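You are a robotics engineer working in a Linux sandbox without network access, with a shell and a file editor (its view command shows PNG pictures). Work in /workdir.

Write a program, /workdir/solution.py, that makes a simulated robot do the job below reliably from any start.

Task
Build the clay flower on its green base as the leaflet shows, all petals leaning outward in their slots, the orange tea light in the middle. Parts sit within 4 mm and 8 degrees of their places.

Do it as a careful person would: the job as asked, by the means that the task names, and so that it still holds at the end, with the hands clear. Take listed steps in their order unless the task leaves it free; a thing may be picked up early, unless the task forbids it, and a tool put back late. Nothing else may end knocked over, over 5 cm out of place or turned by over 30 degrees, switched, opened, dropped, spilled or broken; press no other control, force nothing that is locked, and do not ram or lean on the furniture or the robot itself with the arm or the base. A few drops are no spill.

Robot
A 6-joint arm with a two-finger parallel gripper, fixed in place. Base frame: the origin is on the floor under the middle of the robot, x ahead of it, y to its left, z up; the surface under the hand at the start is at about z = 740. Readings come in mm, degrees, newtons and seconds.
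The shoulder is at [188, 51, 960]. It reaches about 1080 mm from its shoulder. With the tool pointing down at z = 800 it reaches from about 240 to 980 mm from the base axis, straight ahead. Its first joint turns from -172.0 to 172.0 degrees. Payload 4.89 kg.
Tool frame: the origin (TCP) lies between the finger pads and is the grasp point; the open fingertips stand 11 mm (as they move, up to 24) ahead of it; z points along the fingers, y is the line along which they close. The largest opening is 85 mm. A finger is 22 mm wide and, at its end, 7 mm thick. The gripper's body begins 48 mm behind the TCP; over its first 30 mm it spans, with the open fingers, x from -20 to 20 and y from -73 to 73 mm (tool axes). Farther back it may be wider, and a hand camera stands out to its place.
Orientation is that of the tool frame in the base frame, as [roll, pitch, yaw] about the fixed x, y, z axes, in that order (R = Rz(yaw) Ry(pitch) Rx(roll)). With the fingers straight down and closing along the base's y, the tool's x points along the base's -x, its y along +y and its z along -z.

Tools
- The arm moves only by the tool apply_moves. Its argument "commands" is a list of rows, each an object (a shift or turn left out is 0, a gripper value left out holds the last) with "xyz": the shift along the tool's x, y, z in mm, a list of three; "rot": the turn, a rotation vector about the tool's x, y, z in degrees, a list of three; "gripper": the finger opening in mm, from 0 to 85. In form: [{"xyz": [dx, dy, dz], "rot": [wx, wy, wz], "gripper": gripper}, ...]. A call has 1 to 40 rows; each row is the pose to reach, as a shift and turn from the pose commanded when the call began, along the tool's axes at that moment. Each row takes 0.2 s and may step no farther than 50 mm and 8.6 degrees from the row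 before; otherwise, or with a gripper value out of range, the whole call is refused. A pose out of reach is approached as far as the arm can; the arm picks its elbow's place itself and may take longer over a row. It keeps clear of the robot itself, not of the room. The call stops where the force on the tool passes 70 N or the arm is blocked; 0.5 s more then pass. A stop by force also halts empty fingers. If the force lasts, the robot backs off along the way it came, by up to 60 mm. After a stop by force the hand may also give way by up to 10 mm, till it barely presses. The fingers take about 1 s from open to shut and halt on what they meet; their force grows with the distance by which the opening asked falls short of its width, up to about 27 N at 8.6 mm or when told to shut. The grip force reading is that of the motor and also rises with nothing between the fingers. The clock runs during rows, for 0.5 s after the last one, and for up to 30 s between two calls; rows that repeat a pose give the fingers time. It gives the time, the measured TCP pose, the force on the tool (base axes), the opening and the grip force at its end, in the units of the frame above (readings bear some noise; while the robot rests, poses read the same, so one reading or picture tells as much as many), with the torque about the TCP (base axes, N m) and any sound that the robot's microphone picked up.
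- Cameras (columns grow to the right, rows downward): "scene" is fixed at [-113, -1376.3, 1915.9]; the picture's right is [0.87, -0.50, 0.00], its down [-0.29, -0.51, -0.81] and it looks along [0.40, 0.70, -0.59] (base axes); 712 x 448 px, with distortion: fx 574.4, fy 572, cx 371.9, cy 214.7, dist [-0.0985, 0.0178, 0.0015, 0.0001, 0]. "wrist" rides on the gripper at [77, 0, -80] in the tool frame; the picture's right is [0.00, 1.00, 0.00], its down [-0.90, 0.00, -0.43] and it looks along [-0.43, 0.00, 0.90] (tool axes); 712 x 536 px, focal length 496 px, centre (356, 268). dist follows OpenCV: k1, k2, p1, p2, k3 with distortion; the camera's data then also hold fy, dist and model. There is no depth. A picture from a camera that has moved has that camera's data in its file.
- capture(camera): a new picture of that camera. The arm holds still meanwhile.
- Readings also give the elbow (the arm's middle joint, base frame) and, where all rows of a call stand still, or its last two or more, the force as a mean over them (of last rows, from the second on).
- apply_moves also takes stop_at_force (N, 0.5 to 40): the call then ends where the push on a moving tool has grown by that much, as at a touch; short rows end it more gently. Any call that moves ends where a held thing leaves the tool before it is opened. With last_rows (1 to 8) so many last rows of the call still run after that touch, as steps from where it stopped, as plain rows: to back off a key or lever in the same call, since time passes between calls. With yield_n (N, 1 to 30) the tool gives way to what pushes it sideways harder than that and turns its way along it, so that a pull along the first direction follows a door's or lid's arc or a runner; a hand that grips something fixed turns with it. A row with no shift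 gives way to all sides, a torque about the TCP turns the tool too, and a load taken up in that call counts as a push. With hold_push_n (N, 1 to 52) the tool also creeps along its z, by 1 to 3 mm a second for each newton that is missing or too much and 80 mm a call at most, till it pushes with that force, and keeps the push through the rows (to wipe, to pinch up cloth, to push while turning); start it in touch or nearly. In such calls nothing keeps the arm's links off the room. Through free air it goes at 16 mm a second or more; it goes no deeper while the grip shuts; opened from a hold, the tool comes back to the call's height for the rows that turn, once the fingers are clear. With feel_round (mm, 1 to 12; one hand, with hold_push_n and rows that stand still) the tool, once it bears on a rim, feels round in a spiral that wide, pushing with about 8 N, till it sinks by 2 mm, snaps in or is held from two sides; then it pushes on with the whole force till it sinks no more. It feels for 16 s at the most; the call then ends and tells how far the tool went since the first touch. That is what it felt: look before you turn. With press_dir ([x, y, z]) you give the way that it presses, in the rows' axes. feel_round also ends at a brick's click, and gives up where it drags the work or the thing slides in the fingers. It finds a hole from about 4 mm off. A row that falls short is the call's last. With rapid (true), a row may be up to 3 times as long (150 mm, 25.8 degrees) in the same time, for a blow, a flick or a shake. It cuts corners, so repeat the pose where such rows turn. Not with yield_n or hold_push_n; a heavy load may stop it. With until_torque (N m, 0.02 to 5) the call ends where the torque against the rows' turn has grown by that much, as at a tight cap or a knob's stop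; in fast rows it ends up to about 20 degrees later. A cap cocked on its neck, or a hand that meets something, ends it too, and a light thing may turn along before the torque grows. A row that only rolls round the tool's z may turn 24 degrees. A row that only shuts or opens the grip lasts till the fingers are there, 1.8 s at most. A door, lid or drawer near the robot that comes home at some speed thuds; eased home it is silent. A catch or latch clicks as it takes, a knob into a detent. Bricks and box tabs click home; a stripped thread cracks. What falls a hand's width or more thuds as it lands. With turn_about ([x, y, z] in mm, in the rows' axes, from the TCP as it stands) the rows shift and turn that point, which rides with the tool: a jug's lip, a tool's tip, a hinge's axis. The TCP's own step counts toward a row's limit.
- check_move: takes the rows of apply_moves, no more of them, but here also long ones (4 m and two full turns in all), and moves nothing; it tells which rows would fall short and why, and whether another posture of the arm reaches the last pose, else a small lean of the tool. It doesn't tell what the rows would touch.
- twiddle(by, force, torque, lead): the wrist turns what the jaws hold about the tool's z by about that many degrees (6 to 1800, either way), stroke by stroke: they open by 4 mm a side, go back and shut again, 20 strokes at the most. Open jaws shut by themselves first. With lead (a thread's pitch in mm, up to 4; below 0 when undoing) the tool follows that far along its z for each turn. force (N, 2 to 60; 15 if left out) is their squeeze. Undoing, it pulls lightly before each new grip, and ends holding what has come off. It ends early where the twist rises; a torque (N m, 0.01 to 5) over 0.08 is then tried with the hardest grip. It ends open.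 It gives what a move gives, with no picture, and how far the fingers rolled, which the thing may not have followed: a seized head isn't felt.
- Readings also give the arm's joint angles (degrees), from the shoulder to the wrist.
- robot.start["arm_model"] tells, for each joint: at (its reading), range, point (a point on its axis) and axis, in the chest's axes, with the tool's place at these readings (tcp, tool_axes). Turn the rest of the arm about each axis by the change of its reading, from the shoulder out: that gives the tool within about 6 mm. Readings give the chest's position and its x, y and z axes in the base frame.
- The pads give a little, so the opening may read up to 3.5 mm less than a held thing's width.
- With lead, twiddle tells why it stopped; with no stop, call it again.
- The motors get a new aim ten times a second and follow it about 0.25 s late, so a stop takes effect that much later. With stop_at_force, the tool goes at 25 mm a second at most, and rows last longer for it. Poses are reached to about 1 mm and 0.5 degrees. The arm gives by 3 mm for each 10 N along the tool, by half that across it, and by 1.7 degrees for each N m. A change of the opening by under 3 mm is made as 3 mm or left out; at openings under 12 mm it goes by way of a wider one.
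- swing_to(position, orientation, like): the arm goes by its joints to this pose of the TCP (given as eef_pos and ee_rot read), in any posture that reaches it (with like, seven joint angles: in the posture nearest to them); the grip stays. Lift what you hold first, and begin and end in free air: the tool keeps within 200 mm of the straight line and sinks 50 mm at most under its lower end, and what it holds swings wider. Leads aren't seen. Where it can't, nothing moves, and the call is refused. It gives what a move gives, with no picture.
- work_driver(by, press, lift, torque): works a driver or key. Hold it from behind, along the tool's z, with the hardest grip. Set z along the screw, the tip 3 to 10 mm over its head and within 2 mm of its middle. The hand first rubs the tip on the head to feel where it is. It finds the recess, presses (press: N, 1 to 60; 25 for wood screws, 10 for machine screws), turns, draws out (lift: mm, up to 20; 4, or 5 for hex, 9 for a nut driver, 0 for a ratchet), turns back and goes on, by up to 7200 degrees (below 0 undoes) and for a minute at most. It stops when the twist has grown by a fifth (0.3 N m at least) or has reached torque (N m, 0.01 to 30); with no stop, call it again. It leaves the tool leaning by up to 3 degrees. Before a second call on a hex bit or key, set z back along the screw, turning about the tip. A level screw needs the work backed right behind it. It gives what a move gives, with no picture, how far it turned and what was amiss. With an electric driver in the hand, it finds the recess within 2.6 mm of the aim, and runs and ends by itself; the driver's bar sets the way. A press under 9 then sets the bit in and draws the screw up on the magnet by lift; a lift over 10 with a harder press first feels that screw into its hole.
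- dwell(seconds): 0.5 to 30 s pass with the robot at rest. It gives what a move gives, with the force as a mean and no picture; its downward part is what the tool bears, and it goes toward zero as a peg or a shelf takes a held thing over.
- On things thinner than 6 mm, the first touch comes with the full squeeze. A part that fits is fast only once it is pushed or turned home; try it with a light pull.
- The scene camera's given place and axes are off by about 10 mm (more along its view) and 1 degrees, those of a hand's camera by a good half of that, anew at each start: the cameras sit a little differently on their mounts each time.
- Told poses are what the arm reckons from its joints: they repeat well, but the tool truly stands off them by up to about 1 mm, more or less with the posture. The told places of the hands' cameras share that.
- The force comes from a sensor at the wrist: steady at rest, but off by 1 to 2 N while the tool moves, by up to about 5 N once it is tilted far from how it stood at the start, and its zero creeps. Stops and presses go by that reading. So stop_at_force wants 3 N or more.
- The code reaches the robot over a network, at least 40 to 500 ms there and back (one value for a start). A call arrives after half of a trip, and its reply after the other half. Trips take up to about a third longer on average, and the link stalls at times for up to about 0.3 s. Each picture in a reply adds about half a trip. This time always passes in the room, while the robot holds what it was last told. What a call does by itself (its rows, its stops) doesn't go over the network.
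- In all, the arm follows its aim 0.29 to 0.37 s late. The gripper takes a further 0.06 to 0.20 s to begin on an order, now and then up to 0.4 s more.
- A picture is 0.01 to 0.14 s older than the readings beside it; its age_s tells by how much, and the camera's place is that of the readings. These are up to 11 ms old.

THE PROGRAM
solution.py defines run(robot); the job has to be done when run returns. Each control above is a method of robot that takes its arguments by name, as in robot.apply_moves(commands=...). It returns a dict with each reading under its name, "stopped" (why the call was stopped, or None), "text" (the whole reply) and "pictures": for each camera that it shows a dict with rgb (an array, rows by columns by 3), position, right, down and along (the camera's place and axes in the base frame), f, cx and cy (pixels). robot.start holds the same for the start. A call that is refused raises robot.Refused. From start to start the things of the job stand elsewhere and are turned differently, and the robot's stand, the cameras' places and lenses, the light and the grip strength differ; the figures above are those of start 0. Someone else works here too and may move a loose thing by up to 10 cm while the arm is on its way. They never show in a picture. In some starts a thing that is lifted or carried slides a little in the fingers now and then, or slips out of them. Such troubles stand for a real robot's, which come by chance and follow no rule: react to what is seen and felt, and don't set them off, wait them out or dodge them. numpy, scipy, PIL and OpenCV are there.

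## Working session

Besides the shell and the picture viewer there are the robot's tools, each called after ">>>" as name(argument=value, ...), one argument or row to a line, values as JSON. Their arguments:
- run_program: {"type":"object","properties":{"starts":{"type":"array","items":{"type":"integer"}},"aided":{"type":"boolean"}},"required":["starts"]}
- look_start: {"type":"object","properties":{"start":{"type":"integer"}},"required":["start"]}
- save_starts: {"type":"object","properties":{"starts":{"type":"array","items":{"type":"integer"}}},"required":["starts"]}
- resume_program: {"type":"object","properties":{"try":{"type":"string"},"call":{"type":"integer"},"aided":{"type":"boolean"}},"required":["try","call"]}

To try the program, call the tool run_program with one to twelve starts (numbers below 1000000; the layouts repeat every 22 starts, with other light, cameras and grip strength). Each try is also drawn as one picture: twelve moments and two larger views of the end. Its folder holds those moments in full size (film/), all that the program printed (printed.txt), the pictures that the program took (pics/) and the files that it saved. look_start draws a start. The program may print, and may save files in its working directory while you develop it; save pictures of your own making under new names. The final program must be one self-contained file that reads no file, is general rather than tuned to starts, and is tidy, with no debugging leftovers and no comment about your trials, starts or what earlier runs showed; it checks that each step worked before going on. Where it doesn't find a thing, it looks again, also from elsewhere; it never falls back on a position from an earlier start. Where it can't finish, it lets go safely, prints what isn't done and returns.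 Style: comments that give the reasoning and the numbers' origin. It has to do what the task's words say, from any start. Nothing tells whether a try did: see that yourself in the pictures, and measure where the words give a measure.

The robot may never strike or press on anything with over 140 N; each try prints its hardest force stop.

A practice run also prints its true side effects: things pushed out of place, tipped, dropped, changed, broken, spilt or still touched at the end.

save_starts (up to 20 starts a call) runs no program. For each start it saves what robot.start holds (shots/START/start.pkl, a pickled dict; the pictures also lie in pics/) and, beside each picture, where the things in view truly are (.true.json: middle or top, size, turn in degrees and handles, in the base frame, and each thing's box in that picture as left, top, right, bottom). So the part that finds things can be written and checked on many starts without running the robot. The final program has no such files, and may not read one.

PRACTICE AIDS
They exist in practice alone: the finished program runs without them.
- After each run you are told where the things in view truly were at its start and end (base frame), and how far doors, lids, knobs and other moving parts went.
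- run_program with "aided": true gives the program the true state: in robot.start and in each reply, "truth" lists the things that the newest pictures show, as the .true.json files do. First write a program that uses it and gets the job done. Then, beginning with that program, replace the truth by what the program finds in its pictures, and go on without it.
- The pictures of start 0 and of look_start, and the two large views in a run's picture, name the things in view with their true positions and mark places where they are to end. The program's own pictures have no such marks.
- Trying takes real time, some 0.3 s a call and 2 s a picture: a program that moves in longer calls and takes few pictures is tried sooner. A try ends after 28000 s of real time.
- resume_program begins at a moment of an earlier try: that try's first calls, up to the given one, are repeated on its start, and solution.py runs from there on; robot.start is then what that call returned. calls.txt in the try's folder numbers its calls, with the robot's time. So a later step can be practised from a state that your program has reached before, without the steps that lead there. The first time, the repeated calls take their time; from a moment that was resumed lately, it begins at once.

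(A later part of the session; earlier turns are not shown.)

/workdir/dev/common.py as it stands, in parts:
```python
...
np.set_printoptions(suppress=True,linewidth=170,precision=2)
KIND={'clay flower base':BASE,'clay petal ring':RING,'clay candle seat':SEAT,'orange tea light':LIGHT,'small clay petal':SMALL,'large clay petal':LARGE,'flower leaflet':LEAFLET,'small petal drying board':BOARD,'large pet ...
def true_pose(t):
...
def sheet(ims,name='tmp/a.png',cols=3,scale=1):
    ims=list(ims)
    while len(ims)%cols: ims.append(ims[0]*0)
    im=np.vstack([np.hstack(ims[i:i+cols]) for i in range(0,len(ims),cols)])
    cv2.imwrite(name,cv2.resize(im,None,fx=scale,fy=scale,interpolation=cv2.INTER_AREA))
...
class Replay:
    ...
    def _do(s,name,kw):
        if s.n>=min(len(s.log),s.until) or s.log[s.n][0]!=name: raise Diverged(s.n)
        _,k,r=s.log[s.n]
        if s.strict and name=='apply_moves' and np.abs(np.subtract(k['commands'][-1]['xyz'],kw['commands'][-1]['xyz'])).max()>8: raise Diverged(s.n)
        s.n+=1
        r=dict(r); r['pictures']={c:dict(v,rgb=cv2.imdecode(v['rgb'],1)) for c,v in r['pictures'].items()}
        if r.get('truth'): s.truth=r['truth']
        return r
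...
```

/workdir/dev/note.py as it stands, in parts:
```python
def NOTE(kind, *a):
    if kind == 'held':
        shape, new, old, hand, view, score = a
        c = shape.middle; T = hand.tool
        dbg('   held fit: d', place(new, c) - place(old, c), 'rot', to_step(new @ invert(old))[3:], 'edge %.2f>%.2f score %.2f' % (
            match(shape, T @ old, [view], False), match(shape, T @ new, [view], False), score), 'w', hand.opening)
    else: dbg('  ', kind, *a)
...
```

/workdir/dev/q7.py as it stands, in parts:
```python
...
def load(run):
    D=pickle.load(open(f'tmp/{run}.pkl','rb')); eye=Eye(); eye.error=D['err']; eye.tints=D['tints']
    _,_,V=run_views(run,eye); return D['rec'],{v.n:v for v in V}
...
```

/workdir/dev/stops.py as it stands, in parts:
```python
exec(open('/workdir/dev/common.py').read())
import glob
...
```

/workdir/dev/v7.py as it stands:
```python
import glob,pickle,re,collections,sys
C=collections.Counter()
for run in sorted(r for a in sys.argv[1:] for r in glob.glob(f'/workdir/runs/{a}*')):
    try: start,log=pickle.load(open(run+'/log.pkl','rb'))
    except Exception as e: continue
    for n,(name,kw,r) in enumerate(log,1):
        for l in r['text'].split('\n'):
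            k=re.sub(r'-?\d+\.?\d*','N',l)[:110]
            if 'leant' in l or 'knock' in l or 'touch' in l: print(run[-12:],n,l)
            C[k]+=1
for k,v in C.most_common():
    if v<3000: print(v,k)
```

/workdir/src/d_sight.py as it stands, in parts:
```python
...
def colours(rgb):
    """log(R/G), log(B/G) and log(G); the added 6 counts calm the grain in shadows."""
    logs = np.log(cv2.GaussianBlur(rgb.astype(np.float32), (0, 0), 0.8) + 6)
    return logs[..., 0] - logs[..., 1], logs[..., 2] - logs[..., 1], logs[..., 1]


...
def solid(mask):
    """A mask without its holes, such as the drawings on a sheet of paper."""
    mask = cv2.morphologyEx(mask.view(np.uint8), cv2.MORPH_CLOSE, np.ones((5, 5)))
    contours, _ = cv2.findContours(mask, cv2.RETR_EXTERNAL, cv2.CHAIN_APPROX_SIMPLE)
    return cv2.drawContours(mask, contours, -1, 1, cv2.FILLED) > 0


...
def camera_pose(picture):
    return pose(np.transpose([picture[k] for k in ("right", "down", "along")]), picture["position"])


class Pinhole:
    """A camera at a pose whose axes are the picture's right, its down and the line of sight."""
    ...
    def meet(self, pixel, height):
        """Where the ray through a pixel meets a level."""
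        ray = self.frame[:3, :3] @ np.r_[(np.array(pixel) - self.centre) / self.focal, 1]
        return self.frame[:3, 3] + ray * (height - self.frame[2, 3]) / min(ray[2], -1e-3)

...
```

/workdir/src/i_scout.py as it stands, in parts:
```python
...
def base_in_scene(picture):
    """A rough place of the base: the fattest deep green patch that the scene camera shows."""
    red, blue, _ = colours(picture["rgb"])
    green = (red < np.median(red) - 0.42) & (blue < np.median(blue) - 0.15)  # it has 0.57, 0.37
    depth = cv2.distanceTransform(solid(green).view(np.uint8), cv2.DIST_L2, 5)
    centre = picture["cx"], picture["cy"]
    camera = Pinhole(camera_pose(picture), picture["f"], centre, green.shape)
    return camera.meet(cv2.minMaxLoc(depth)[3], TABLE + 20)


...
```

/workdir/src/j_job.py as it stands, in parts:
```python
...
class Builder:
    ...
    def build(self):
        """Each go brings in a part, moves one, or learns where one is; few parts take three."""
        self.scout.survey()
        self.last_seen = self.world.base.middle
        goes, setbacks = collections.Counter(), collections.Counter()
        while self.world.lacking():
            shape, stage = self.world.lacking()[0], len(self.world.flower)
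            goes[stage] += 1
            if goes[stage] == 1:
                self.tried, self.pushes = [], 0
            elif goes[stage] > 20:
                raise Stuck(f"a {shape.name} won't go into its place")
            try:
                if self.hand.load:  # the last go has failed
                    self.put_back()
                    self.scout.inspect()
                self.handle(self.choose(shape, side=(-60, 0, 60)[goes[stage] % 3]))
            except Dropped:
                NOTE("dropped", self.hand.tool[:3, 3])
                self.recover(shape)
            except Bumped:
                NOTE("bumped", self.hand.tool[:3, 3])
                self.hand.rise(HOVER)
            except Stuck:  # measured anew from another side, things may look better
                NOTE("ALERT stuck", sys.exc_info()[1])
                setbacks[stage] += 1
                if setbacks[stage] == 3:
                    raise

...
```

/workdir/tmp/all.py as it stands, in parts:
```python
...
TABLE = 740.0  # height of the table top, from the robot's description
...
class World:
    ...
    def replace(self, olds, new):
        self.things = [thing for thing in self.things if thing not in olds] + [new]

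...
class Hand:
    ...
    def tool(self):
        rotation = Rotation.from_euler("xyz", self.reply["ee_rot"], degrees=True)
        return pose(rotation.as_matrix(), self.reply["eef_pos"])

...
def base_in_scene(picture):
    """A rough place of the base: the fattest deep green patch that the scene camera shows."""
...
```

>>> save_starts(
  starts=[220,221,222,223,224,225,226,227,228,229,230,231,232,233,234,235,236,237,238,239],
)

```text
shots/220: start.pkl, pics/000_scene.true.json, pics/000_wrist.true.json
shots/221: start.pkl, pics/000_scene.true.json, pics/000_wrist.true.json
shots/222: start.pkl, pics/000_scene.true.json, pics/000_wrist.true.json
shots/223: start.pkl, pics/000_scene.true.json, pics/000_wrist.true.json
shots/224: start.pkl, pics/000_scene.true.json, pics/000_wrist.true.json
shots/225: start.pkl, pics/000_scene.true.json, pics/000_wrist.true.json
shots/226: start.pkl, pics/000_scene.true.json, pics/000_wrist.true.json
shots/227: start.pkl, pics/000_scene.true.json, pics/000_wrist.true.json
shots/228: start.pkl, pics/000_scene.true.json, pics/000_wrist.true.json
shots/229: start.pkl, pics/000_scene.true.json, pics/000_wrist.true.json
shots/230: start.pkl, pics/000_scene.true.json, pics/000_wrist.true.json
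shots/231: start.pkl, pics/000_scene.true.json, pics/000_wrist.true.json
shots/232: start.pkl, pics/000_scene.true.json, pics/000_wrist.true.json
shots/233: start.pkl, pics/000_scene.true.json, pics/000_wrist.true.json
shots/234: start.pkl, pics/000_scene.true.json, pics/000_wrist.true.json
shots/235: start.pkl, pics/000_scene.true.json, pics/000_wrist.true.json
shots/236: start.pkl, pics/000_scene.true.json, pics/000_wrist.true.json
shots/237: start.pkl, pics/000_scene.true.json, pics/000_wrist.true.json
shots/238: start.pkl, pics/000_scene.true.json, pics/000_wrist.true.json
shots/239: start.pkl, pics/000_scene.true.json, pics/000_wrist.true.json
```

>>> save_starts(
  starts=[240,241,242,243,244,245,246,247,248,249,250,251,252,253,254,255,256,257,258,259],
)

```text
shots/240: start.pkl, pics/000_scene.true.json, pics/000_wrist.true.json
shots/241: start.pkl, pics/000_scene.true.json, pics/000_wrist.true.json
shots/242: start.pkl, pics/000_scene.true.json, pics/000_wrist.true.json
shots/243: start.pkl, pics/000_scene.true.json, pics/000_wrist.true.json
shots/244: start.pkl, pics/000_scene.true.json, pics/000_wrist.true.json
shots/245: start.pkl, pics/000_scene.true.json, pics/000_wrist.true.json
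shots/246: start.pkl, pics/000_scene.true.json, pics/000_wrist.true.json
shots/247: start.pkl, pics/000_scene.true.json, pics/000_wrist.true.json
shots/248: start.pkl, pics/000_scene.true.json, pics/000_wrist.true.json
shots/249: start.pkl, pics/000_scene.true.json, pics/000_wrist.true.json
shots/250: start.pkl, pics/000_scene.true.json, pics/000_wrist.true.json
shots/251: start.pkl, pics/000_scene.true.json, pics/000_wrist.true.json
shots/252: start.pkl, pics/000_scene.true.json, pics/000_wrist.true.json
shots/253: start.pkl, pics/000_scene.true.json, pics/000_wrist.true.json
shots/254: start.pkl, pics/000_scene.true.json, pics/000_wrist.true.json
shots/255: start.pkl, pics/000_scene.true.json, pics/000_wrist.true.json
shots/256: start.pkl, pics/000_scene.true.json, pics/000_wrist.true.json
shots/257: start.pkl, pics/000_scene.true.json, pics/000_wrist.true.json
shots/258: start.pkl, pics/000_scene.true.json, pics/000_wrist.true.json
shots/259: start.pkl, pics/000_scene.true.json, pics/000_wrist.true.json
```

>>> save_starts(
  starts=[260,261,262,263,264,265,266,267,268,269,270,271,272,273,274,275,276,277,278,279],
)

```text
shots/260: start.pkl, pics/000_scene.true.json, pics/000_wrist.true.json
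shots/261: start.pkl, pics/000_scene.true.json, pics/000_wrist.true.json
shots/262: start.pkl, pics/000_scene.true.json, pics/000_wrist.true.json
shots/263: start.pkl, pics/000_scene.true.json, pics/000_wrist.true.json
shots/264: start.pkl, pics/000_scene.true.json, pics/000_wrist.true.json
shots/265: start.pkl, pics/000_scene.true.json, pics/000_wrist.true.json
shots/266: start.pkl, pics/000_scene.true.json, pics/000_wrist.true.json
shots/267: start.pkl, pics/000_scene.true.json, pics/000_wrist.true.json
shots/268: start.pkl, pics/000_scene.true.json, pics/000_wrist.true.json
shots/269: start.pkl, pics/000_scene.true.json, pics/000_wrist.true.json
shots/270: start.pkl, pics/000_scene.true.json, pics/000_wrist.true.json
shots/271: start.pkl, pics/000_scene.true.json, pics/000_wrist.true.json
shots/272: start.pkl, pics/000_scene.true.json, pics/000_wrist.true.json
shots/273: start.pkl, pics/000_scene.true.json, pics/000_wrist.true.json
shots/274: start.pkl, pics/000_scene.true.json, pics/000_wrist.true.json
shots/275: start.pkl, pics/000_scene.true.json, pics/000_wrist.true.json
shots/276: start.pkl, pics/000_scene.true.json, pics/000_wrist.true.json
shots/277: start.pkl, pics/000_scene.true.json, pics/000_wrist.true.json
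shots/278: start.pkl, pics/000_scene.true.json, pics/000_wrist.true.json
shots/279: start.pkl, pics/000_scene.true.json, pics/000_wrist.true.json
```

>>> save_starts(
  starts=[280,281,282,283,284,285,286,287,288,289,290,291,292,293,294,295,296,297,298,299],
)

```text
shots/280: start.pkl, pics/000_scene.true.json, pics/000_wrist.true.json
shots/281: start.pkl, pics/000_scene.true.json, pics/000_wrist.true.json
shots/282: start.pkl, pics/000_scene.true.json, pics/000_wrist.true.json
shots/283: start.pkl, pics/000_scene.true.json, pics/000_wrist.true.json
shots/284: start.pkl, pics/000_scene.true.json, pics/000_wrist.true.json
shots/285: start.pkl, pics/000_scene.true.json, pics/000_wrist.true.json
shots/286: start.pkl, pics/000_scene.true.json, pics/000_wrist.true.json
shots/287: start.pkl, pics/000_scene.true.json, pics/000_wrist.true.json
shots/288: start.pkl, pics/000_scene.true.json, pics/000_wrist.true.json
shots/289: start.pkl, pics/000_scene.true.json, pics/000_wrist.true.json
shots/290: start.pkl, pics/000_scene.true.json, pics/000_wrist.true.json
shots/291: start.pkl, pics/000_scene.true.json, pics/000_wrist.true.json
shots/292: start.pkl, pics/000_scene.true.json, pics/000_wrist.true.json
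shots/293: start.pkl, pics/000_scene.true.json, pics/000_wrist.true.json
shots/294: start.pkl, pics/000_scene.true.json, pics/000_wrist.true.json
shots/295: start.pkl, pics/000_scene.true.json, pics/000_wrist.true.json
shots/296: start.pkl, pics/000_scene.true.json, pics/000_wrist.true.json
shots/297: start.pkl, pics/000_scene.true.json, pics/000_wrist.true.json
shots/298: start.pkl, pics/000_scene.true.json, pics/000_wrist.true.json
shots/299: start.pkl, pics/000_scene.true.json, pics/000_wrist.true.json
```

>>> save_starts(
  starts=[300,301,302,303,304,305,306,307,308,309,310,311,312,313,314,315,316,317,318,116],
)

```text
shots/300: start.pkl, pics/000_scene.true.json, pics/000_wrist.true.json
shots/301: start.pkl, pics/000_scene.true.json, pics/000_wrist.true.json
shots/302: start.pkl, pics/000_scene.true.json, pics/000_wrist.true.json
shots/303: start.pkl, pics/000_scene.true.json, pics/000_wrist.true.json
shots/304: start.pkl, pics/000_scene.true.json, pics/000_wrist.true.json
shots/305: start.pkl, pics/000_scene.true.json, pics/000_wrist.true.json
shots/306: start.pkl, pics/000_scene.true.json, pics/000_wrist.true.json
shots/307: start.pkl, pics/000_scene.true.json, pics/000_wrist.true.json
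shots/308: start.pkl, pics/000_scene.true.json, pics/000_wrist.true.json
shots/309: start.pkl, pics/000_scene.true.json, pics/000_wrist.true.json
shots/310: start.pkl, pics/000_scene.true.json, pics/000_wrist.true.json
shots/311: start.pkl, pics/000_scene.true.json, pics/000_wrist.true.json
shots/312: start.pkl, pics/000_scene.true.json, pics/000_wrist.true.json
shots/313: start.pkl, pics/000_scene.true.json, pics/000_wrist.true.json
shots/314: start.pkl, pics/000_scene.true.json, pics/000_wrist.true.json
shots/315: start.pkl, pics/000_scene.true.json, pics/000_wrist.true.json
shots/316: start.pkl, pics/000_scene.true.json, pics/000_wrist.true.json
shots/317: start.pkl, pics/000_scene.true.json, pics/000_wrist.true.json
shots/318: start.pkl, pics/000_scene.true.json, pics/000_wrist.true.json
shots/116: start.pkl, pics/000_scene.true.json, pics/000_wrist.true.json
```

```bash
cd /workdir; cat > dev/w5.py <<'E'
exec(open('/workdir/dev/common.py').read())
import json
R=[]
for f in glob.glob('/workdir/shots/*/start.pkl'):
    s=pickle.load(open(f,'rb')); p=s['pictures']['wrist']['rgb']; n=int(f.split('/')[-2])
    g=p[:330].reshape(-1,3); m=np.median(g,0); G=p[...,1].astype(np.float32)
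    grain=np.median(abs(G-cv2.GaussianBlur(G,(0,0),2))[:330])*1.48
    gx=np.hypot(cv2.Sobel(G,-1,1,0),cv2.Sobel(G,-1,0,1))[340:]; Gb=cv2.GaussianBlur(G,(0,0),2.5); gb=np.hypot(cv2.Sobel(Gb,-1,1,0),cv2.Sobel(Gb,-1,0,1))[340:]
    T=json.load(open(f.replace('start.pkl','pics/000_scene.true.json'))); T=T if isinstance(T,list) else T['things']
    b=[t for t in T if t['name']=='clay flower base']
    err=np.linalg.norm(base_in_scene(s['pictures']['scene'])[:2]-b[0]['centre'][:2]) if b else -1
    R.append([n,m[1],np.log((m[0]+6)/(m[1]+6)),np.log((m[2]+6)/(m[1]+6)),grain/m[1]*130,np.percentile(gx,99.5)/np.percentile(gb,99.5),err])
R=np.array(R)
for L in range(22):
    k=R[:,0]%22==L; R[k,1]/=np.median(R[k,1]); R[k,2:4]-=np.median(R[k,2:4],0)
for j,name in enumerate(['bright','red','blue','grain','sharp','scene err'],1):
    o=np.argsort(R[:,j]); print(name,[(int(R[i,0]),round(float(R[i,j]),2)) for i in o[:4]],'...',[(int(R[i,0]),round(float(R[i,j]),2)) for i in o[-6:]])
print(R[R[:,0]==116],len(R))
E
python dev/w5.py
```

```text
bright [(295, 0.54), (271, 0.68), (218, 0.72), (301, 0.72)] ... [(265, 1.24), (219, 1.25), (9, 1.25), (282, 1.26), (283, 1.26), (116, 1.42)]
red [(261, -0.13), (313, -0.12), (294, -0.09), (264, -0.09)] ... [(274, 0.07), (1, 0.07), (316, 0.08), (231, 0.08), (273, 0.1), (242, 0.11)]
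blue [(261, -0.1), (273, -0.08), (210, -0.07), (6, -0.07)] ... [(18, 0.06), (313, 0.06), (294, 0.07), (264, 0.07), (306, 0.07), (295, 0.13)]
grain [(308, 0.7), (9, 0.79), (284, 0.8), (224, 0.83)] ... [(200, 2.89), (246, 2.91), (228, 2.92), (289, 2.98), (294, 3.13), (295, 4.34)]
sharp [(224, 2.11), (228, 2.13), (280, 2.18), (295, 2.21)] ... [(2, 3.56), (214, 3.57), (272, 3.6), (292, 3.67), (12, 3.83), (286, 3.85)]
scene err [(254, 2.06), (285, 2.98), (251, 3.66), (200, 4.35)] ... [(14, 64.37), (314, 67.85), (294, 71.72), (211, 83.76), (256, 558.93), (241, 628.9)]
[[116.     1.42  -0.01  -0.01   1.88   3.24  22.69]] 144
```

```bash
cd /workdir; python - <<'E'
exec(open('/workdir/dev/common.py').read())
ims=[]
for n,c in [(295,'wrist'),(271,'wrist'),(261,'wrist'),(313,'wrist'),(273,'wrist'),(242,'wrist'),(224,'wrist'),(294,'wrist'),(256,'scene'),(241,'scene'),(295,'scene'),(211,'scene')]:
    s=pickle.load(open(f'shots/{n}/start.pkl','rb')); im=cv2.resize(s['pictures'][c]['rgb'][:,:,::-1].copy(),(712,536)); cv2.putText(im,str(n),(5,30),0,1,(255,255,255),2); ims.append(im)
sheet(ims,cols=4,scale=.55)
E
```

```text
(no output)
```

View /workdir/tmp/a.png

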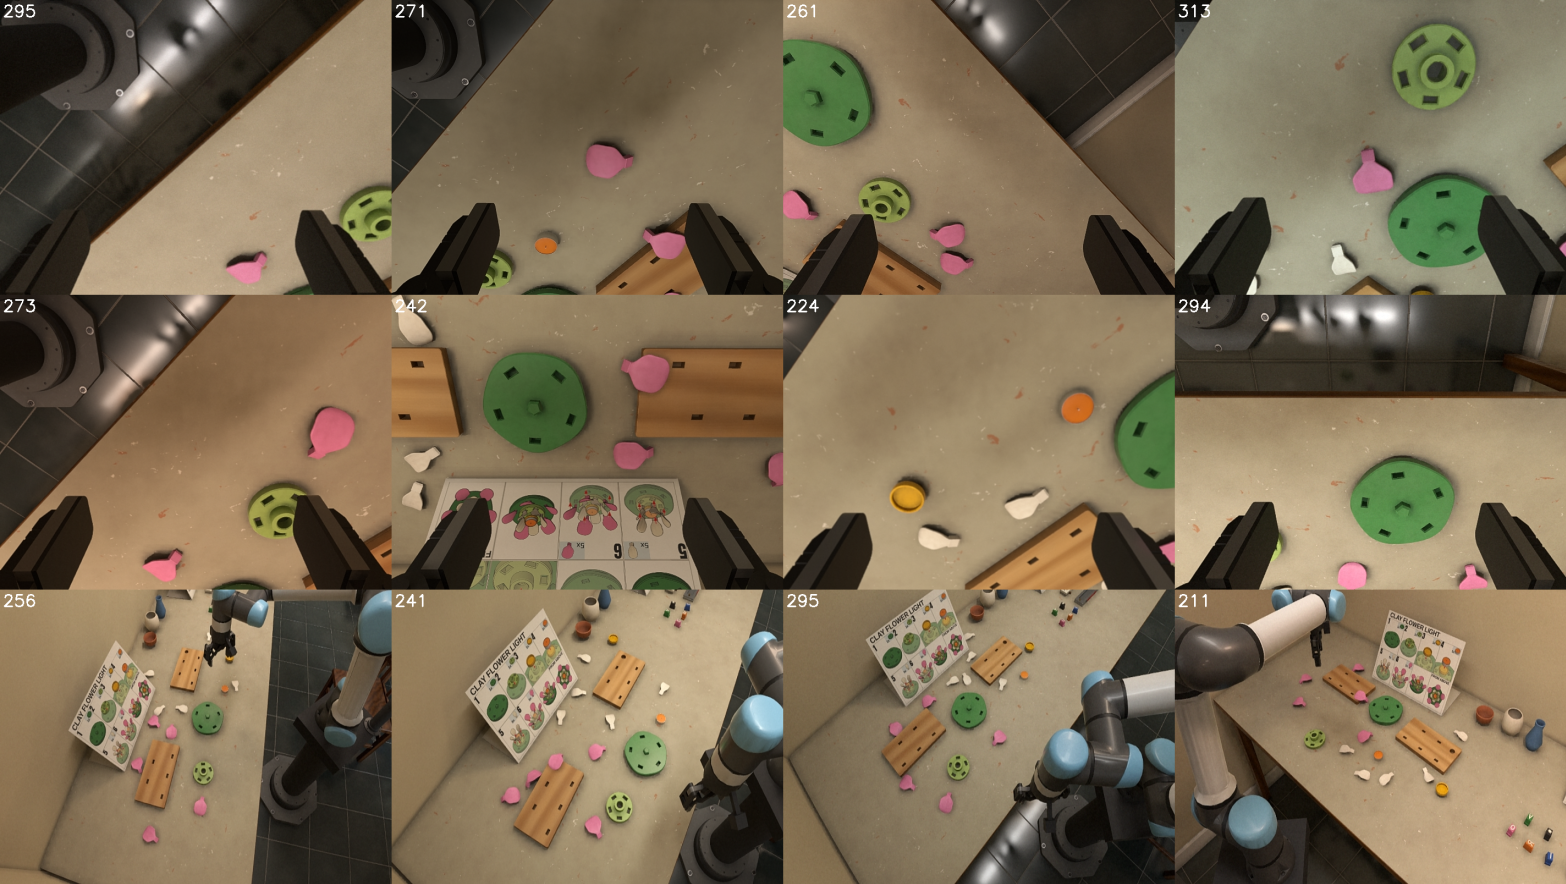

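```bash
cd /workdir; cat > dev/w8.py <<'E'
exec(open('/workdir/dev/common.py').read())
import json
S=[]
for f in glob.glob('/workdir/shots/*/start.pkl'):
    p=pickle.load(open(f,'rb'))['pictures']['scene']; n=int(f.split('/')[-2])
    T=json.load(open(f.replace('start.pkl','pics/000_scene.true.json'))); T=T if isinstance(T,list) else T['things']
    b=[t for t in T if t['name']=='clay flower base']
    if not b: print('no base',n); continue
    red,blue,_=colours(p['rgb']); S.append((n,(red-np.median(red)).astype(np.float16),(blue-np.median(blue)).astype(np.float16),Pinhole(camera_pose(p),p['f'],(p['cx'],p['cy']),red.shape),np.array(b[0]['centre'])))
for r,bl in itertools.product((.42,.32,.25,.2),(-.15,-.05,.05,.1)):
    E=[]
    for n,red,blue,cam,c in S:
        d=cv2.distanceTransform(solid((red<-r)&(blue<bl)).view(np.uint8),cv2.DIST_L2,5)
        E.append((round(np.linalg.norm(cam.meet(cv2.minMaxLoc(d)[3],TABLE+20)[:2]-c[:2])),n))
    print(r,bl,sorted(E)[-4:])
E
python dev/w8.py
```

```text
0.42 -0.15 [(72, 294), (84, 211), (559, 256), (629, 241)]
0.42 -0.05 [(72, 294), (84, 211), (559, 256), (629, 241)]
0.42 0.05 [(72, 294), (84, 211), (559, 256), (629, 241)]
0.42 0.1 [(72, 294), (84, 211), (559, 256), (629, 241)]
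0.32 -0.15 [(67, 314), (72, 294), (84, 211), (628, 241)]
0.32 -0.05 [(67, 314), (72, 294), (84, 211), (628, 241)]
0.32 0.05 [(67, 314), (72, 294), (84, 211), (628, 241)]
0.32 0.1 [(67, 314), (72, 294), (84, 211), (628, 241)]
0.25 -0.15 [(65, 14), (68, 314), (72, 294), (84, 211)]
0.25 -0.05 [(65, 14), (68, 314), (72, 294), (84, 211)]
0.25 0.05 [(65, 14), (68, 314), (72, 294), (84, 211)]
0.25 0.1 [(65, 14), (68, 314), (72, 294), (84, 211)]
0.2 -0.15 [(65, 14), (68, 314), (72, 294), (84, 211)]
0.2 -0.05 [(65, 14), (68, 314), (72, 294), (84, 211)]
0.2 0.05 [(65, 14), (68, 314), (72, 294), (84, 211)]
0.2 0.1 [(65, 14), (68, 314), (72, 294), (84, 211)]
```

```bash
cd /workdir; python - <<'E'
def edit(p,*pairs):
    p='src/'+p; s=open(p).read()
    for a,b in pairs:
        assert s.count(a)==1,(p,a,s.count(a))
        s=s.replace(a,b)
    open(p,'w').write(s.rstrip('\n')+'\n')
edit('i_scout.py',('''    green = (red < np.median(red) - 0.42) & (blue < np.median(blue) - 0.15)  # it has 0.57, 0.37
''','''    # The base has 0.57 less red and 0.37 less blue than the table, and half of that under glare.
    green = (red < np.median(red) - 0.22) & (blue < np.median(blue) - 0.05)
'''),("the fattest deep green patch","the fattest green patch"))
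edit('j_job.py',('''                NOTE("dropped", self.hand.tool[:3, 3])
''','''                print(f"A {shape.name} has slipped out of the fingers; looking for it.")
                NOTE("dropped", self.hand.tool[:3, 3])
'''),('''                NOTE("bumped", self.hand.tool[:3, 3])
''','''                print("The arm is held up on its way; backing off.")
                NOTE("bumped", self.hand.tool[:3, 3])
'''))
E
sh dev/mk.sh
```

```text
(no output)
```

>>> run_program(
  starts=[241,313,273,271,224,283,228,256],
  aided=true,
)

```text
start 241: the program ran to its end; ended at 1166 s after 492 calls; force stops 0; side effects: none; picture: runs/042_start241/film.png
truly, at the start (base frame, mm): clay flower base middle [272.0, 473.0, 756.0], turned 120.0 degrees; clay petal ring middle [127.0, 625.0, 755.0], turned 36.0 degrees; clay candle seat middle [818.0, 438.0, 751.0], turned 119.0 degrees; orange tea light middle [386.0, 364.0, 747.0], turned -47.0 degrees; large clay petal middle [293.0, 903.0, 747.0], turned -147.0 degrees; large clay petal middle [90.0, 723.0, 743.0], turned -71.0 degrees; large clay petal middle [329.0, 650.0, 743.0], turned 11.0 degrees; large clay petal middle [329.0, 807.0, 754.0], turned 52.0 degrees; large clay petal middle [256.0, 993.0, 743.0], turned -178.0 degrees; small clay petal middle [514.0, 297.0, 744.0], turned -139.0 degrees; small clay petal middle [757.0, 601.0, 744.0], turned 143.0 degrees; small clay petal middle [431.0, 566.0, 744.0], turned -93.0 degrees; small clay petal middle [588.0, 665.0, 744.0], turned -14.0 degrees; small clay petal middle [501.0, 760.0, 744.0], turned -108.0 degrees
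truly, at the end (base frame, mm): clay flower base middle [272.0, 473.0, 756.0], turned 120.0 degrees; clay petal ring middle [273.0, 474.0, 776.0], turned 48.0 degrees; clay candle seat middle [273.0, 473.0, 793.0], turned 153.0 degrees; orange tea light middle [273.0, 473.0, 805.0], turned -21.0 degrees; large clay petal middle [203.0, 433.0, 772.0], turned 120.0 degrees; large clay petal middle [353.0, 466.0, 772.0], turned -96.0 degrees; large clay petal middle [304.0, 547.0, 772.0], turned -24.0 degrees; large clay petal middle [291.0, 395.0, 772.0], turned -168.0 degrees; large clay petal middle [213.0, 527.0, 772.0], turned 48.0 degrees; small clay petal middle [228.0, 478.0, 791.0], turned 84.0 degrees; small clay petal middle [264.0, 518.0, 791.0], turned 12.0 degrees; small clay petal middle [312.0, 496.0, 791.0], turned -60.0 degrees; small clay petal middle [306.0, 444.0, 791.0], turned -132.0 degrees; small clay petal middle [255.0, 433.0, 791.0], turned 156.0 degrees; large petal drying board middle [212.0, 854.0, 750.0], turned -42.0 degrees; small petal drying board middle [609.0, 471.0, 750.0], turned -45.0 degrees

start 313: the program ran to its end; ended at 1209 s after 601 calls; force stops 0; side effects: none; picture: runs/042_start313/film.png
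truly, at the start (base frame, mm): clay flower base middle [355.0, 626.0, 756.0], turned -46.0 degrees; clay petal ring middle [134.0, 591.0, 755.0], turned 88.0 degrees; clay candle seat middle [518.0, 604.0, 751.0], turned -26.0 degrees; orange tea light middle [470.0, 762.0, 747.0], turned 48.0 degrees; large clay petal middle [119.0, 973.0, 753.0], turned -88.0 degrees; large clay petal middle [21.0, 891.0, 743.0], turned 25.0 degrees; large clay petal middle [270.0, 521.0, 743.0], turned -80.0 degrees; large clay petal middle [292.0, 912.0, 753.0], turned 171.0 degrees; large clay petal middle [407.0, 822.0, 743.0], turned 38.0 degrees; small clay petal middle [494.0, 309.0, 744.0], turned 81.0 degrees; small clay petal middle [386.0, 345.0, 744.0], turned -113.0 degrees; small clay petal middle [564.0, 690.0, 744.0], turned -39.0 degrees; small clay petal middle [727.0, 510.0, 744.0], turned 141.0 degrees; small clay petal middle [431.0, 472.0, 744.0], turned -76.0 degrees; large petal drying board middle [214.0, 886.0, 750.0], turned -45.0 degrees
truly, at the end (base frame, mm): clay flower base middle [355.0, 626.0, 756.0], turned -46.0 degrees; clay petal ring middle [354.0, 625.0, 776.0], turned 98.0 degrees; clay candle seat middle [354.0, 625.0, 793.0], turned -67.0 degrees; orange tea light middle [354.0, 625.0, 805.0], turned 45.0 degrees; large clay petal middle [341.0, 545.0, 772.0], turned 170.0 degrees; large clay petal middle [274.0, 614.0, 772.0], turned 98.0 degrees; large clay petal middle [412.0, 681.0, 772.0], turned -46.0 degrees; large clay petal middle [319.0, 697.0, 772.0], turned 26.0 degrees; large clay petal middle [425.0, 587.0, 772.0], turned -118.0 degrees; small clay petal middle [315.0, 646.0, 791.0], turned 62.0 degrees; small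 clay petal middle [374.0, 584.0, 791.0], turned -154.0 degrees; small clay petal middle [322.0, 593.0, 791.0], turned 134.0 degrees; small clay petal middle [399.0, 631.0, 791.0], turned -82.0 degrees; small clay petal middle [362.0, 669.0, 791.0], turned -10.0 degrees; small petal drying board middle [609.0, 471.0, 750.0], turned -45.0 degrees; large petal drying board middle [214.0, 886.0, 750.0], turned -45.0 degrees
A small petal has slipped out of the fingers; looking for it.

start 273: the program ran to its end; ended at 1192 s after 528 calls; force stops 0; side effects: none; picture: runs/042_start273/film.png
truly, at the start (base frame, mm): clay flower base middle [389.0, 649.0, 756.0], turned -58.0 degrees; clay petal ring middle [155.0, 693.0, 755.0], turned -50.0 degrees; clay candle seat middle [713.0, 328.0, 751.0], turned 105.0 degrees; orange tea light middle [553.0, 374.0, 747.0], turned -132.0 degrees; large clay petal middle [320.0, 985.0, 743.0], turned 148.0 degrees; large clay petal middle [101.0, 898.0, 743.0], turned -29.0 degrees; large clay petal middle [34.0, 735.0, 743.0], turned 73.0 degrees; large clay petal middle [438.0, 838.0, 743.0], turned 19.0 degrees; large clay petal middle [261.0, 519.0, 743.0], turned -137.0 degrees; small clay petal middle [547.0, 665.0, 744.0], turned 115.0 degrees; small clay petal middle [513.0, 487.0, 744.0], turned -108.0 degrees; small clay petal middle [668.0, 640.0, 744.0], turned -123.0 degrees; small clay petal middle [533.0, 731.0, 744.0], turned -150.0 degrees; small clay petal middle [796.0, 650.0, 744.0], turned 21.0 degrees
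truly, at the end (base frame, mm): clay flower base middle [389.0, 649.0, 756.0], turned -58.0 degrees; clay petal ring middle [388.0, 647.0, 776.0], turned -58.0 degrees; clay candle seat middle [388.0, 647.0, 793.0], turned 148.0 degrees; orange tea light middle [389.0, 647.0, 805.0], turned -118.0 degrees; large clay petal middle [308.0, 653.0, 772.0], turned 86.0 degrees; large clay petal middle [369.0, 726.0, 772.0], turned 14.0 degrees; large clay petal middle [450.0, 596.0, 772.0], turned -130.0 degrees; large clay petal middle [358.0, 573.0, 772.0], turned 158.0 degrees; large clay petal middle [456.0, 691.0, 772.0], turned -58.0 degrees; small clay petal middle [399.0, 604.0, 791.0], turned -166.0 degrees; small clay petal middle [354.0, 676.0, 791.0], turned 50.0 degrees; small clay petal middle [433.0, 644.0, 791.0], turned -94.0 degrees; small clay petal middle [405.0, 689.0, 791.0], turned -22.0 degrees; small clay petal middle [350.0, 623.0, 791.0], turned 122.0 degrees; small petal drying board middle [644.0, 506.0, 750.0], turned -45.0 degrees; large petal drying board middle [262.0, 888.0, 750.0], turned -45.0 degrees
A small petal has slipped out of the fingers; looking for it.

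start 271: the program ran to its end; ended at 1307 s after 588 calls; force stops 0; side effects: none; picture: runs/042_start271/film.png
truly, at the start (base frame, mm): clay flower base middle [477.0, 545.0, 756.0], turned -57.0 degrees; clay petal ring middle [343.0, 436.0, 755.0], turned 23.0 degrees; clay candle seat middle [594.0, 262.0, 751.0], turned 69.0 degrees; orange tea light middle [281.0, 548.0, 747.0], turned 140.0 degrees; large clay petal middle [391.0, 920.0, 743.0], turned 106.0 degrees; large clay petal middle [559.0, 650.0, 743.0], turned 99.0 degrees; large clay petal middle [266.0, 747.0, 754.0], turned -13.0 degrees; large clay petal middle [423.0, 782.0, 754.0], turned 129.0 degrees; large clay petal middle [118.0, 652.0, 743.0], turned 175.0 degrees; small clay petal middle [673.0, 574.0, 751.0], turned -127.0 degrees; small clay petal middle [659.0, 359.0, 744.0], turned 34.0 degrees; small clay petal middle [604.0, 420.0, 744.0], turned -147.0 degrees; small clay petal middle [942.0, 436.0, 744.0], turned -84.0 degrees; small clay petal middle [894.0, 312.0, 744.0], turned -110.0 degrees; large petal drying board middle [343.0, 767.0, 750.0], turned -39.0 degrees
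truly, at the end (base frame, mm): clay flower base middle [477.0, 545.0, 756.0], turned -57.0 degrees; clay petal ring middle [477.0, 544.0, 776.0], turned 16.0 degrees; clay candle seat middle [476.0, 544.0, 793.0], turned 110.0 degrees; orange tea light middle [476.0, 544.0, 805.0], turned 123.0 degrees; large clay petal middle [456.0, 622.0, 772.0], turned 15.0 degrees; large clay petal middle [544.0, 588.0, 772.0], turned -57.0 degrees; large clay petal middle [396.0, 548.0, 772.0], turned 87.0 degrees; large clay petal middle [448.0, 469.0, 772.0], turned 159.0 degrees; large clay petal middle [539.0, 494.0, 772.0], turned -129.0 degrees; small clay petal middle [439.0, 520.0, 791.0], turned 124.0 degrees; small clay petal middle [441.0, 572.0, 791.0], turned 51.0 degrees; small clay petal middle [522.0, 543.0, 791.0], turned -92.0 degrees; small clay petal middle [489.0, 501.0, 791.0], turned -164.0 degrees; small clay petal middle [493.0, 586.0, 791.0], turned -20.0 degrees; small petal drying board middle [715.0, 436.0, 750.0], turned -45.0 degrees; large petal drying board middle [343.0, 767.0, 750.0], turned -39.0 degrees

start 224: the program ran to its end; ended at 919 s after 430 calls; force stops 0; side effects: none; picture: runs/042_start224/film.png
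truly, at the start (base frame, mm): clay flower base middle [358.0, 613.0, 756.0], turned -45.0 degrees; clay petal ring middle [154.0, 537.0, 755.0], turned 154.0 degrees; clay candle seat middle [450.0, 261.0, 751.0], turned 64.0 degrees; orange tea light middle [324.0, 477.0, 747.0], turned -36.0 degrees; large clay petal middle [24.0, 633.0, 743.0], turned -124.0 degrees; large clay petal middle [189.0, 714.0, 743.0], turned 48.0 degrees; large clay petal middle [551.0, 671.0, 743.0], turned -132.0 degrees; large clay petal middle [3.0, 764.0, 743.0], turned 79.0 degrees; large clay petal middle [224.0, 820.0, 753.0], turned -21.0 degrees; small clay petal middle [537.0, 298.0, 744.0], turned 164.0 degrees; small clay petal middle [468.0, 429.0, 744.0], turned -145.0 degrees; small clay petal middle [803.0, 359.0, 744.0], turned -167.0 degrees; small clay petal middle [628.0, 588.0, 753.0], turned 143.0 degrees; small clay petal middle [433.0, 762.0, 744.0], turned 102.0 degrees; small petal drying board middle [609.0, 471.0, 750.0], turned -45.0 degrees
truly, at the end (base frame, mm): clay flower base middle [358.0, 613.0, 756.0], turned -45.0 degrees; clay petal ring middle [357.0, 612.0, 776.0], turned 171.0 degrees; clay candle seat middle [357.0, 612.0, 793.0], turned 89.0 degrees; orange tea light middle [357.0, 612.0, 805.0], turned -35.0 degrees; large clay petal middle [429.0, 576.0, 772.0], turned -117.0 degrees; large clay petal middle [321.0, 684.0, 772.0], turned 27.0 degrees; large clay petal middle [414.0, 669.0, 772.0], turned -45.0 degrees; large clay petal middle [277.0, 600.0, 772.0], turned 99.0 degrees; large clay petal middle [344.0, 533.0, 772.0], turned 171.0 degrees; small clay petal middle [401.0, 619.0, 791.0], turned -81.0 degrees; small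 clay petal middle [317.0, 633.0, 791.0], turned 63.0 degrees; small clay petal middle [325.0, 581.0, 791.0], turned 135.0 degrees; small clay petal middle [377.0, 572.0, 791.0], turned -153.0 degrees; small clay petal middle [364.0, 657.0, 791.0], turned -9.0 degrees; flower leaflet middle [606.0, 839.0, 873.0], turned -43.0 degrees; small petal drying board middle [609.0, 471.0, 750.0], turned -45.0 degrees

start 283: the program ran to its end; ended at 1113 s after 504 calls; force stops 0; side effects: none; picture: runs/042_start283/film.png
truly, at the start (base frame, mm): clay flower base middle [580.0, -148.0, 756.0], turned -101.0 degrees; clay petal ring middle [775.0, -74.0, 755.0], turned 146.0 degrees; clay candle seat middle [412.0, -331.0, 751.0], turned -24.0 degrees; orange tea light middle [661.0, -656.0, 747.0], turned -84.0 degrees; large clay petal middle [1072.0, -150.0, 743.0], turned 113.0 degrees; large clay petal middle [928.0, 52.0, 743.0], turned 172.0 degrees; large clay petal middle [790.0, -234.0, 743.0], turned 129.0 degrees; large clay petal middle [682.0, -293.0, 743.0], turned 87.0 degrees; large clay petal middle [852.0, 35.0, 743.0], turned 4.0 degrees; small clay petal middle [348.0, -459.0, 744.0], turned -28.0 degrees; small clay petal middle [700.0, -412.0, 744.0], turned -114.0 degrees; small clay petal middle [434.0, -556.0, 749.0], turned 2.0 degrees; small clay petal middle [708.0, -558.0, 744.0], turned -17.0 degrees; small clay petal middle [478.0, -484.0, 753.0], turned -98.0 degrees; small petal drying board middle [577.0, -503.0, 750.0], turned -135.0 degrees
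truly, at the end (base frame, mm): clay flower base middle [580.0, -148.0, 756.0], turned -101.0 degrees; clay petal ring middle [579.0, -147.0, 776.0], turned 115.0 degrees; clay candle seat middle [578.0, -147.0, 793.0], turned -8.0 degrees; orange tea light middle [579.0, -148.0, 805.0], turned -44.0 degrees; large clay petal middle [524.0, -89.0, 772.0], turned 43.0 degrees; large clay petal middle [589.0, -227.0, 772.0], turned -173.0 degrees; large clay petal middle [617.0, -77.0, 772.0], turned -29.0 degrees; large clay petal middle [506.0, -182.0, 772.0], turned 115.0 degrees; large clay petal middle [658.0, -162.0, 772.0], turned -101.0 degrees; small clay petal middle [610.0, -180.0, 791.0], turned -137.0 degrees; small clay petal middle [535.0, -138.0, 791.0], turned 79.0 degrees; small clay petal middle [557.0, -186.0, 791.0], turned 151.0 degrees; small clay petal middle [574.0, -103.0, 791.0], turned 7.0 degrees; small clay petal middle [620.0, -128.0, 791.0], turned -65.0 degrees; large petal drying board middle [959.0, -121.0, 750.0], turned -135.0 degrees; flower leaflet middle [947.0, -468.0, 873.0], turned -130.0 degrees
A small petal has slipped out of the fingers; looking for it.

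start 228: the program ran to its end; ended at 1128 s after 563 calls; force stops 0; side effects: none; picture: runs/042_start228/film.png
truly, at the start (base frame, mm): clay flower base middle [364.0, 607.0, 756.0], turned 99.0 degrees; clay petal ring middle [454.0, 357.0, 755.0], turned 177.0 degrees; clay candle seat middle [673.0, -80.0, 751.0], turned 121.0 degrees; orange tea light middle [872.0, 123.0, 747.0], turned 86.0 degrees; large clay petal middle [544.0, 522.0, 743.0], turned 84.0 degrees; large clay petal middle [623.0, 429.0, 743.0], turned 118.0 degrees; large clay petal middle [546.0, 747.0, 743.0], turned -76.0 degrees; large clay petal middle [758.0, 651.0, 753.0], turned 18.0 degrees; small clay petal middle [533.0, 12.0, 744.0], turned 133.0 degrees; small clay petal middle [592.0, 371.0, 744.0], turned 7.0 degrees; small clay petal middle [787.0, 498.0, 744.0], turned -82.0 degrees; small clay petal middle [741.0, 343.0, 744.0], turned 167.0 degrees; small clay petal middle [699.0, 371.0, 744.0], turned -56.0 degrees
truly, at the end (base frame, mm): clay flower base middle [364.0, 607.0, 756.0], turned 99.0 degrees; clay petal ring middle [366.0, 607.0, 776.0], turned 170.0 degrees; clay candle seat middle [366.0, 607.0, 793.0], turned 177.0 degrees; orange tea light middle [366.0, 607.0, 805.0], turned 78.0 degrees; large clay petal middle [422.0, 664.0, 772.0], turned -45.0 degrees; large clay petal middle [353.0, 528.0, 772.0], turned 171.0 degrees; large clay petal middle [329.0, 678.0, 772.0], turned 27.0 degrees; large clay petal middle [438.0, 571.0, 772.0], turned -117.0 degrees; large clay petal middle [286.0, 594.0, 772.0], turned 99.0 degrees; small clay petal middle [386.0, 567.0, 791.0], turned -154.0 degrees; small clay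 petal middle [410.0, 614.0, 791.0], turned -82.0 degrees; small clay petal middle [334.0, 576.0, 791.0], turned 134.0 degrees; small clay petal middle [373.0, 652.0, 791.0], turned -10.0 degrees; small clay petal middle [326.0, 628.0, 791.0], turned 62.0 degrees; large petal drying board middle [684.0, 684.0, 750.0], turned -91.0 degrees
A ring has slipped out of the fingers; looking for it.

start 256: the program ran to its end; ended at 1281 s after 540 calls; force stops 0; side effects: none; picture: runs/042_start256/film.png
truly, at the start (base frame, mm): clay flower base middle [418.0, 493.0, 756.0], turned -124.0 degrees; clay petal ring middle [221.0, 644.0, 755.0], turned 133.0 degrees; clay candle seat middle [643.0, 191.0, 751.0], turned 144.0 degrees; orange tea light middle [499.0, 328.0, 747.0], turned 64.0 degrees; large clay petal middle [547.0, 731.0, 743.0], turned -70.0 degrees; large clay petal middle [410.0, 885.0, 743.0], turned -91.0 degrees; large clay petal middle [122.0, 721.0, 743.0], turned 43.0 degrees; large clay petal middle [143.0, 951.0, 743.0], turned -63.0 degrees; large clay petal middle [461.0, 678.0, 743.0], turned 58.0 degrees; small clay petal middle [811.0, 640.0, 744.0], turned 160.0 degrees; small clay petal middle [535.0, 580.0, 744.0], turned 133.0 degrees; small clay petal middle [844.0, 202.0, 744.0], turned -134.0 degrees; small clay petal middle [589.0, 679.0, 744.0], turned 12.0 degrees; small clay petal middle [487.0, 264.0, 744.0], turned -114.0 degrees; small petal drying board middle [715.0, 436.0, 750.0], turned -45.0 degrees
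truly, at the end (base frame, mm): clay flower base middle [418.0, 493.0, 756.0], turned -124.0 degrees; clay petal ring middle [417.0, 494.0, 776.0], turned 92.0 degrees; clay candle seat middle [417.0, 493.0, 793.0], turned 170.0 degrees; orange tea light middle [417.0, 493.0, 805.0], turned 87.0 degrees; large clay petal middle [484.0, 449.0, 772.0], turned -124.0 degrees; large clay petal middle [395.0, 417.0, 772.0], turned 164.0 degrees; large clay petal middle [480.0, 544.0, 772.0], turned -52.0 degrees; large clay petal middle [337.0, 491.0, 772.0], turned 92.0 degrees; large clay petal middle [389.0, 569.0, 772.0], turned 20.0 degrees; small clay petal middle [462.0, 495.0, 791.0], turned -88.0 degrees; small clay petal middle [429.0, 537.0, 791.0], turned -16.0 degrees; small clay petal middle [433.0, 451.0, 791.0], turned -160.0 degrees; small clay petal middle [381.0, 466.0, 791.0], turned 128.0 degrees; small clay petal middle [380.0, 519.0, 791.0], turned 56.0 degrees; small petal drying board middle [715.0, 436.0, 750.0], turned -45.0 degrees; large petal drying board middle [333.0, 817.0, 750.0], turned -45.0 degrees
A candle seat has slipped out of the fingers; looking for it.
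A small petal has slipped out of the fingers; looking for it.
```

```bash
cd /workdir; python dev/rep.py 036; python dev/v7.py 036 | tail -7 | cut -c1-150
```

```text
(no output)
```

```bash
cd /workdir; python dev/rep.py 042; python dev/v7.py 042 | tail -7 | cut -c1-150; cat dev/slips.py | head -20
```

```text
== 042_start224 #51 t91 survey ([1, 1, 1, 1, 5, 5, 2, 1], 'calib', [-0.4, -3.5, 11.6, -0.3,
  #110 tea light held fit: d [-0.25  0.05  0.05] rot [-0.04  1.72  7.91] edge 0.74>0.27 score 0.93 w 38.2
  moves 1 blind 0 printed: 
  moved []
== 042_start228 #64 t108 survey ([1, 1, 1, 1, 4, 5, 2, 1], 'calib', [3.0, 0.6, 3.7, 0.2, -0
  #70 ring    #78 F [-0.5, 0.0, -0.1] stopped in row 6: the held thing left the tool; the commanded pose is now the measured one | 
  #70 ring    dropped [401.4 550.8 859.1]
  #91 t152 search ('ring', array([401.4, 550.8, 740. ]))
  #323 t618 search ('small petal', array([524.93, 425.09, 744.12]))
  #475 large petal before [-0.58 -0.98 -1.3 ] 0.90
  #540 large petal held fit: d [-0.31  1.02 -1.92] rot [-3.96 -0.06 -1.12] edge 0.45>0.87 score 0.87 w 51.7
  moves 5 blind 1 printed: A ring has slipped out of the fingers; looking for it.

  moved [(78, 'clay petal ring', [440.0, 466.0, 755.0], (110, 0))]
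== 042_start241 #52 t106 survey ([1, 1, 1, 1, 5, 5, 2, 1], 'calib', [3.5, 1.4, 3.0, 0.2, -0
  #117 t253 take False toll 0.0 cost 0.31 lean 0 cam -0.0 width 38.0/58.4 open 58
  moves 4 blind 0 printed: 
  moved [(114, 'orange tea light', [466.0, 404.0, 747.0], (89, 0))]
== 042_start256 #58 t114 survey ([1, 1, 1, 1, 5, 5, 2, 1], 'calib', [-8.6, -3.1, -2.6, -0.1
  #91 candle seat    #96 F [0.0, -0.2, -0.5] stopped in row 5: the held thing left the tool; the commanded pose is now the measured one | 
  #91 candle seat    dropped [643.4 190.7 818.3]
  #102 t211 search ('candle seat', array([643.4, 190.7, 740. ]))
  #208 small petal    #214 F [-0.1, 0.3, 1.4] stopped in row 5: the held thing left the tool; the commanded pose is now the measured one | 
  #208 small petal    dropped [860.2 185.7 807.9]
  #222 t484 search ('small petal', array([860.2, 185.7, 740. ]))
  #518 large petal held fit: d [ 0.12 -0.98 -0.86] rot [ 3.57 -1.74  2.28] edge 0.71>0.90 score 0.90 w 51.7
  moves 5 blind 2 printed: A candle seat has slipped out of the fingers; looking for it.
A small petal has slipped out of the fingers; looking for it.

  moved []
== 042_start271 #46 t71 survey ([1, 1, 1, 1, 4, 5, 2, 1], 'calib', [-2.0, -2.3, -7.3, -0.3,
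  #268 small petal    ALERT push [ 41.14 -56.63   0.  ] [ 40.84 -56.56   0.74] 0.0
  #346 t716 search ('small petal', array([644.51, 363.73, 744.07]))
  #554 large petal    ALERT push [-21.63  66.57   0.  ] [-21.88  67.16  -0.77] 0.0
  moves 5 blind 0 printed: 
  moved []
== 042_start273 #46 t74 survey ([1, 1, 1, 1, 5, 5, 2, 1], 'calib', [1.2, 2.0, 1.0, 0.1, 0.1
  #252 small petal held fit: d [-1.31 -0.44  0.26] rot [ 2.95 -2.18  2.59] edge 0.63>0.89 score 0.88 w 35.6
  #298 small petal    #305 F [-0.7, 0.0, 1.1] stopped in row 6: the held thing left the tool; the commanded pose is now the measured one | 
  #298 small petal    dropped [447.7 466.6 811.4]
  #313 t681 search ('small petal', array([447.7, 466.6, 740. ]))
  #446 large petal held fit: d [ 0.22  0.86 -1.24] rot [-3.5   0.52 -1.9 ] edge 0.67>0.88 score 0.88 w 51.6
  #472 large petal    ALERT push [ 41.14 -56.63   0.  ] [ 41.32 -56.3    0.09] 10.000000000000012
  moves 5 blind 0 printed: A small petal has slipped out of the fingers; looking for it.

  moved []
== 042_start283 #55 t107 survey ([1, 1, 1, 1, 5, 5, 2, 1], 'calib', [1.9, 3.0, 4.2, -0.3, 0
  #270 small petal    ALERT push [ 56.63 -41.14   0.  ] [ 56.23 -41.68   1.34] 0.0
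  #302 small petal    #309 F [-1.7, 0.0, 0.1] stopped in row 6: the held thing left the tool; the commanded pose is now the measured one | 
  #302 small petal    dropped [ 546.4 -316.5  812.6]
  #316 t676 search ('small petal', array([ 546.4, -316.5,  740. ]))
  #460 t990 search ('large petal', array([ 680.44, -292.62,  740.64]))
  #466 large petal    ALERT push [40.  0.  0.] [39.43 -0.03  0.23] 32.0
  moves 2 blind 0 printed: A small petal has slipped out of the fingers; looking for it.

  moved []
== 042_start313 #52 t83 survey ([1, 1, 1, 1, 5, 5, 2, 1], 'calib', [-0.4, 4.3, 5.2, 0.3, -0
  #165 small petal held fit: d [-0.73 -0.82  1.07] rot [ 4.94 -0.66  3.01] edge 0.55>0.87 score 0.86 w 35.6
  #243 t448 search ('small petal', array([727.03, 510.19, 744.07]))
  #269 small petal held fit: d [-0.36 -1.42 -1.  ] rot [ 5.64 -2.59  5.86] edge 0.62>0.89 score 0.88 w 35.6
  #279 t527 build_in HOLDING
  #269 small petal    #281 F [-1.2, -0.5, 0.3] stopped in row 20: the held thing left the tool; the commanded pose is now the measured one | heard: thud
  #269 small petal    dropped [386.6 499.5 919.7]
  #294 t552 search ('small petal', array([386.6, 499.5, 740. ]))
  #311 t581 search ('small petal', array([334.43, 501.34, 750.48]))
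  #370 small petal held fit: d [-0.72  0.62 -0.88] rot [-3.04 -2.42 -3.55] edge 0.63>0.88 score 0.87 w 35.6
  #443 large petal held fit: d [ 0.1   1.4  -1.05] rot [-4.26 -1.28 -2.32] edge 0.58>0.87 score 0.87 w 51.6
  moves 7 blind 0 printed: A small petal has slipped out of the fingers; looking for it.

  moved [(281, 'small clay petal', [334.0, 501.0, 750.0], (83, 260))]
981 taken
284 mean force: [N, N, N]
111 stopped in row N: the force on the tool changed by as much as was asked; the commanded pose now lies on the ro
6 stopped in row N: the held thing left the tool; the commanded pose is now the measured one
1 heard: thud
import glob,re,pickle,sys,numpy as np
for run in sorted(r for a in sys.argv[1:] for r in glob.glob(f'/workdir/runs/{a}*')):
    try: L=open(run+'/dbg.txt').read().split('\n')
    except: continue
    ch=None;tk=''
    for l in L:
        if ' choose ' in l: ch=[float(x) for x in re.findall(r'-?\d+\.\d*',l.split('[')[1])[:3]]; name=l.split("'")[1]; tk='lift'
        if ' take True' in l: tk=l.split('True')[1][:28]
        if l.startswith('   dropped'):
            p=[float(x) for x in re.findall(r'-?\d+\.\d*',l)]
            print(run[-12:],name,tk,'dist %.0f'%np.hypot(p[0]-ch[0],p[1]-ch[1]),'z %.0f'%(p[2]-740))
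```

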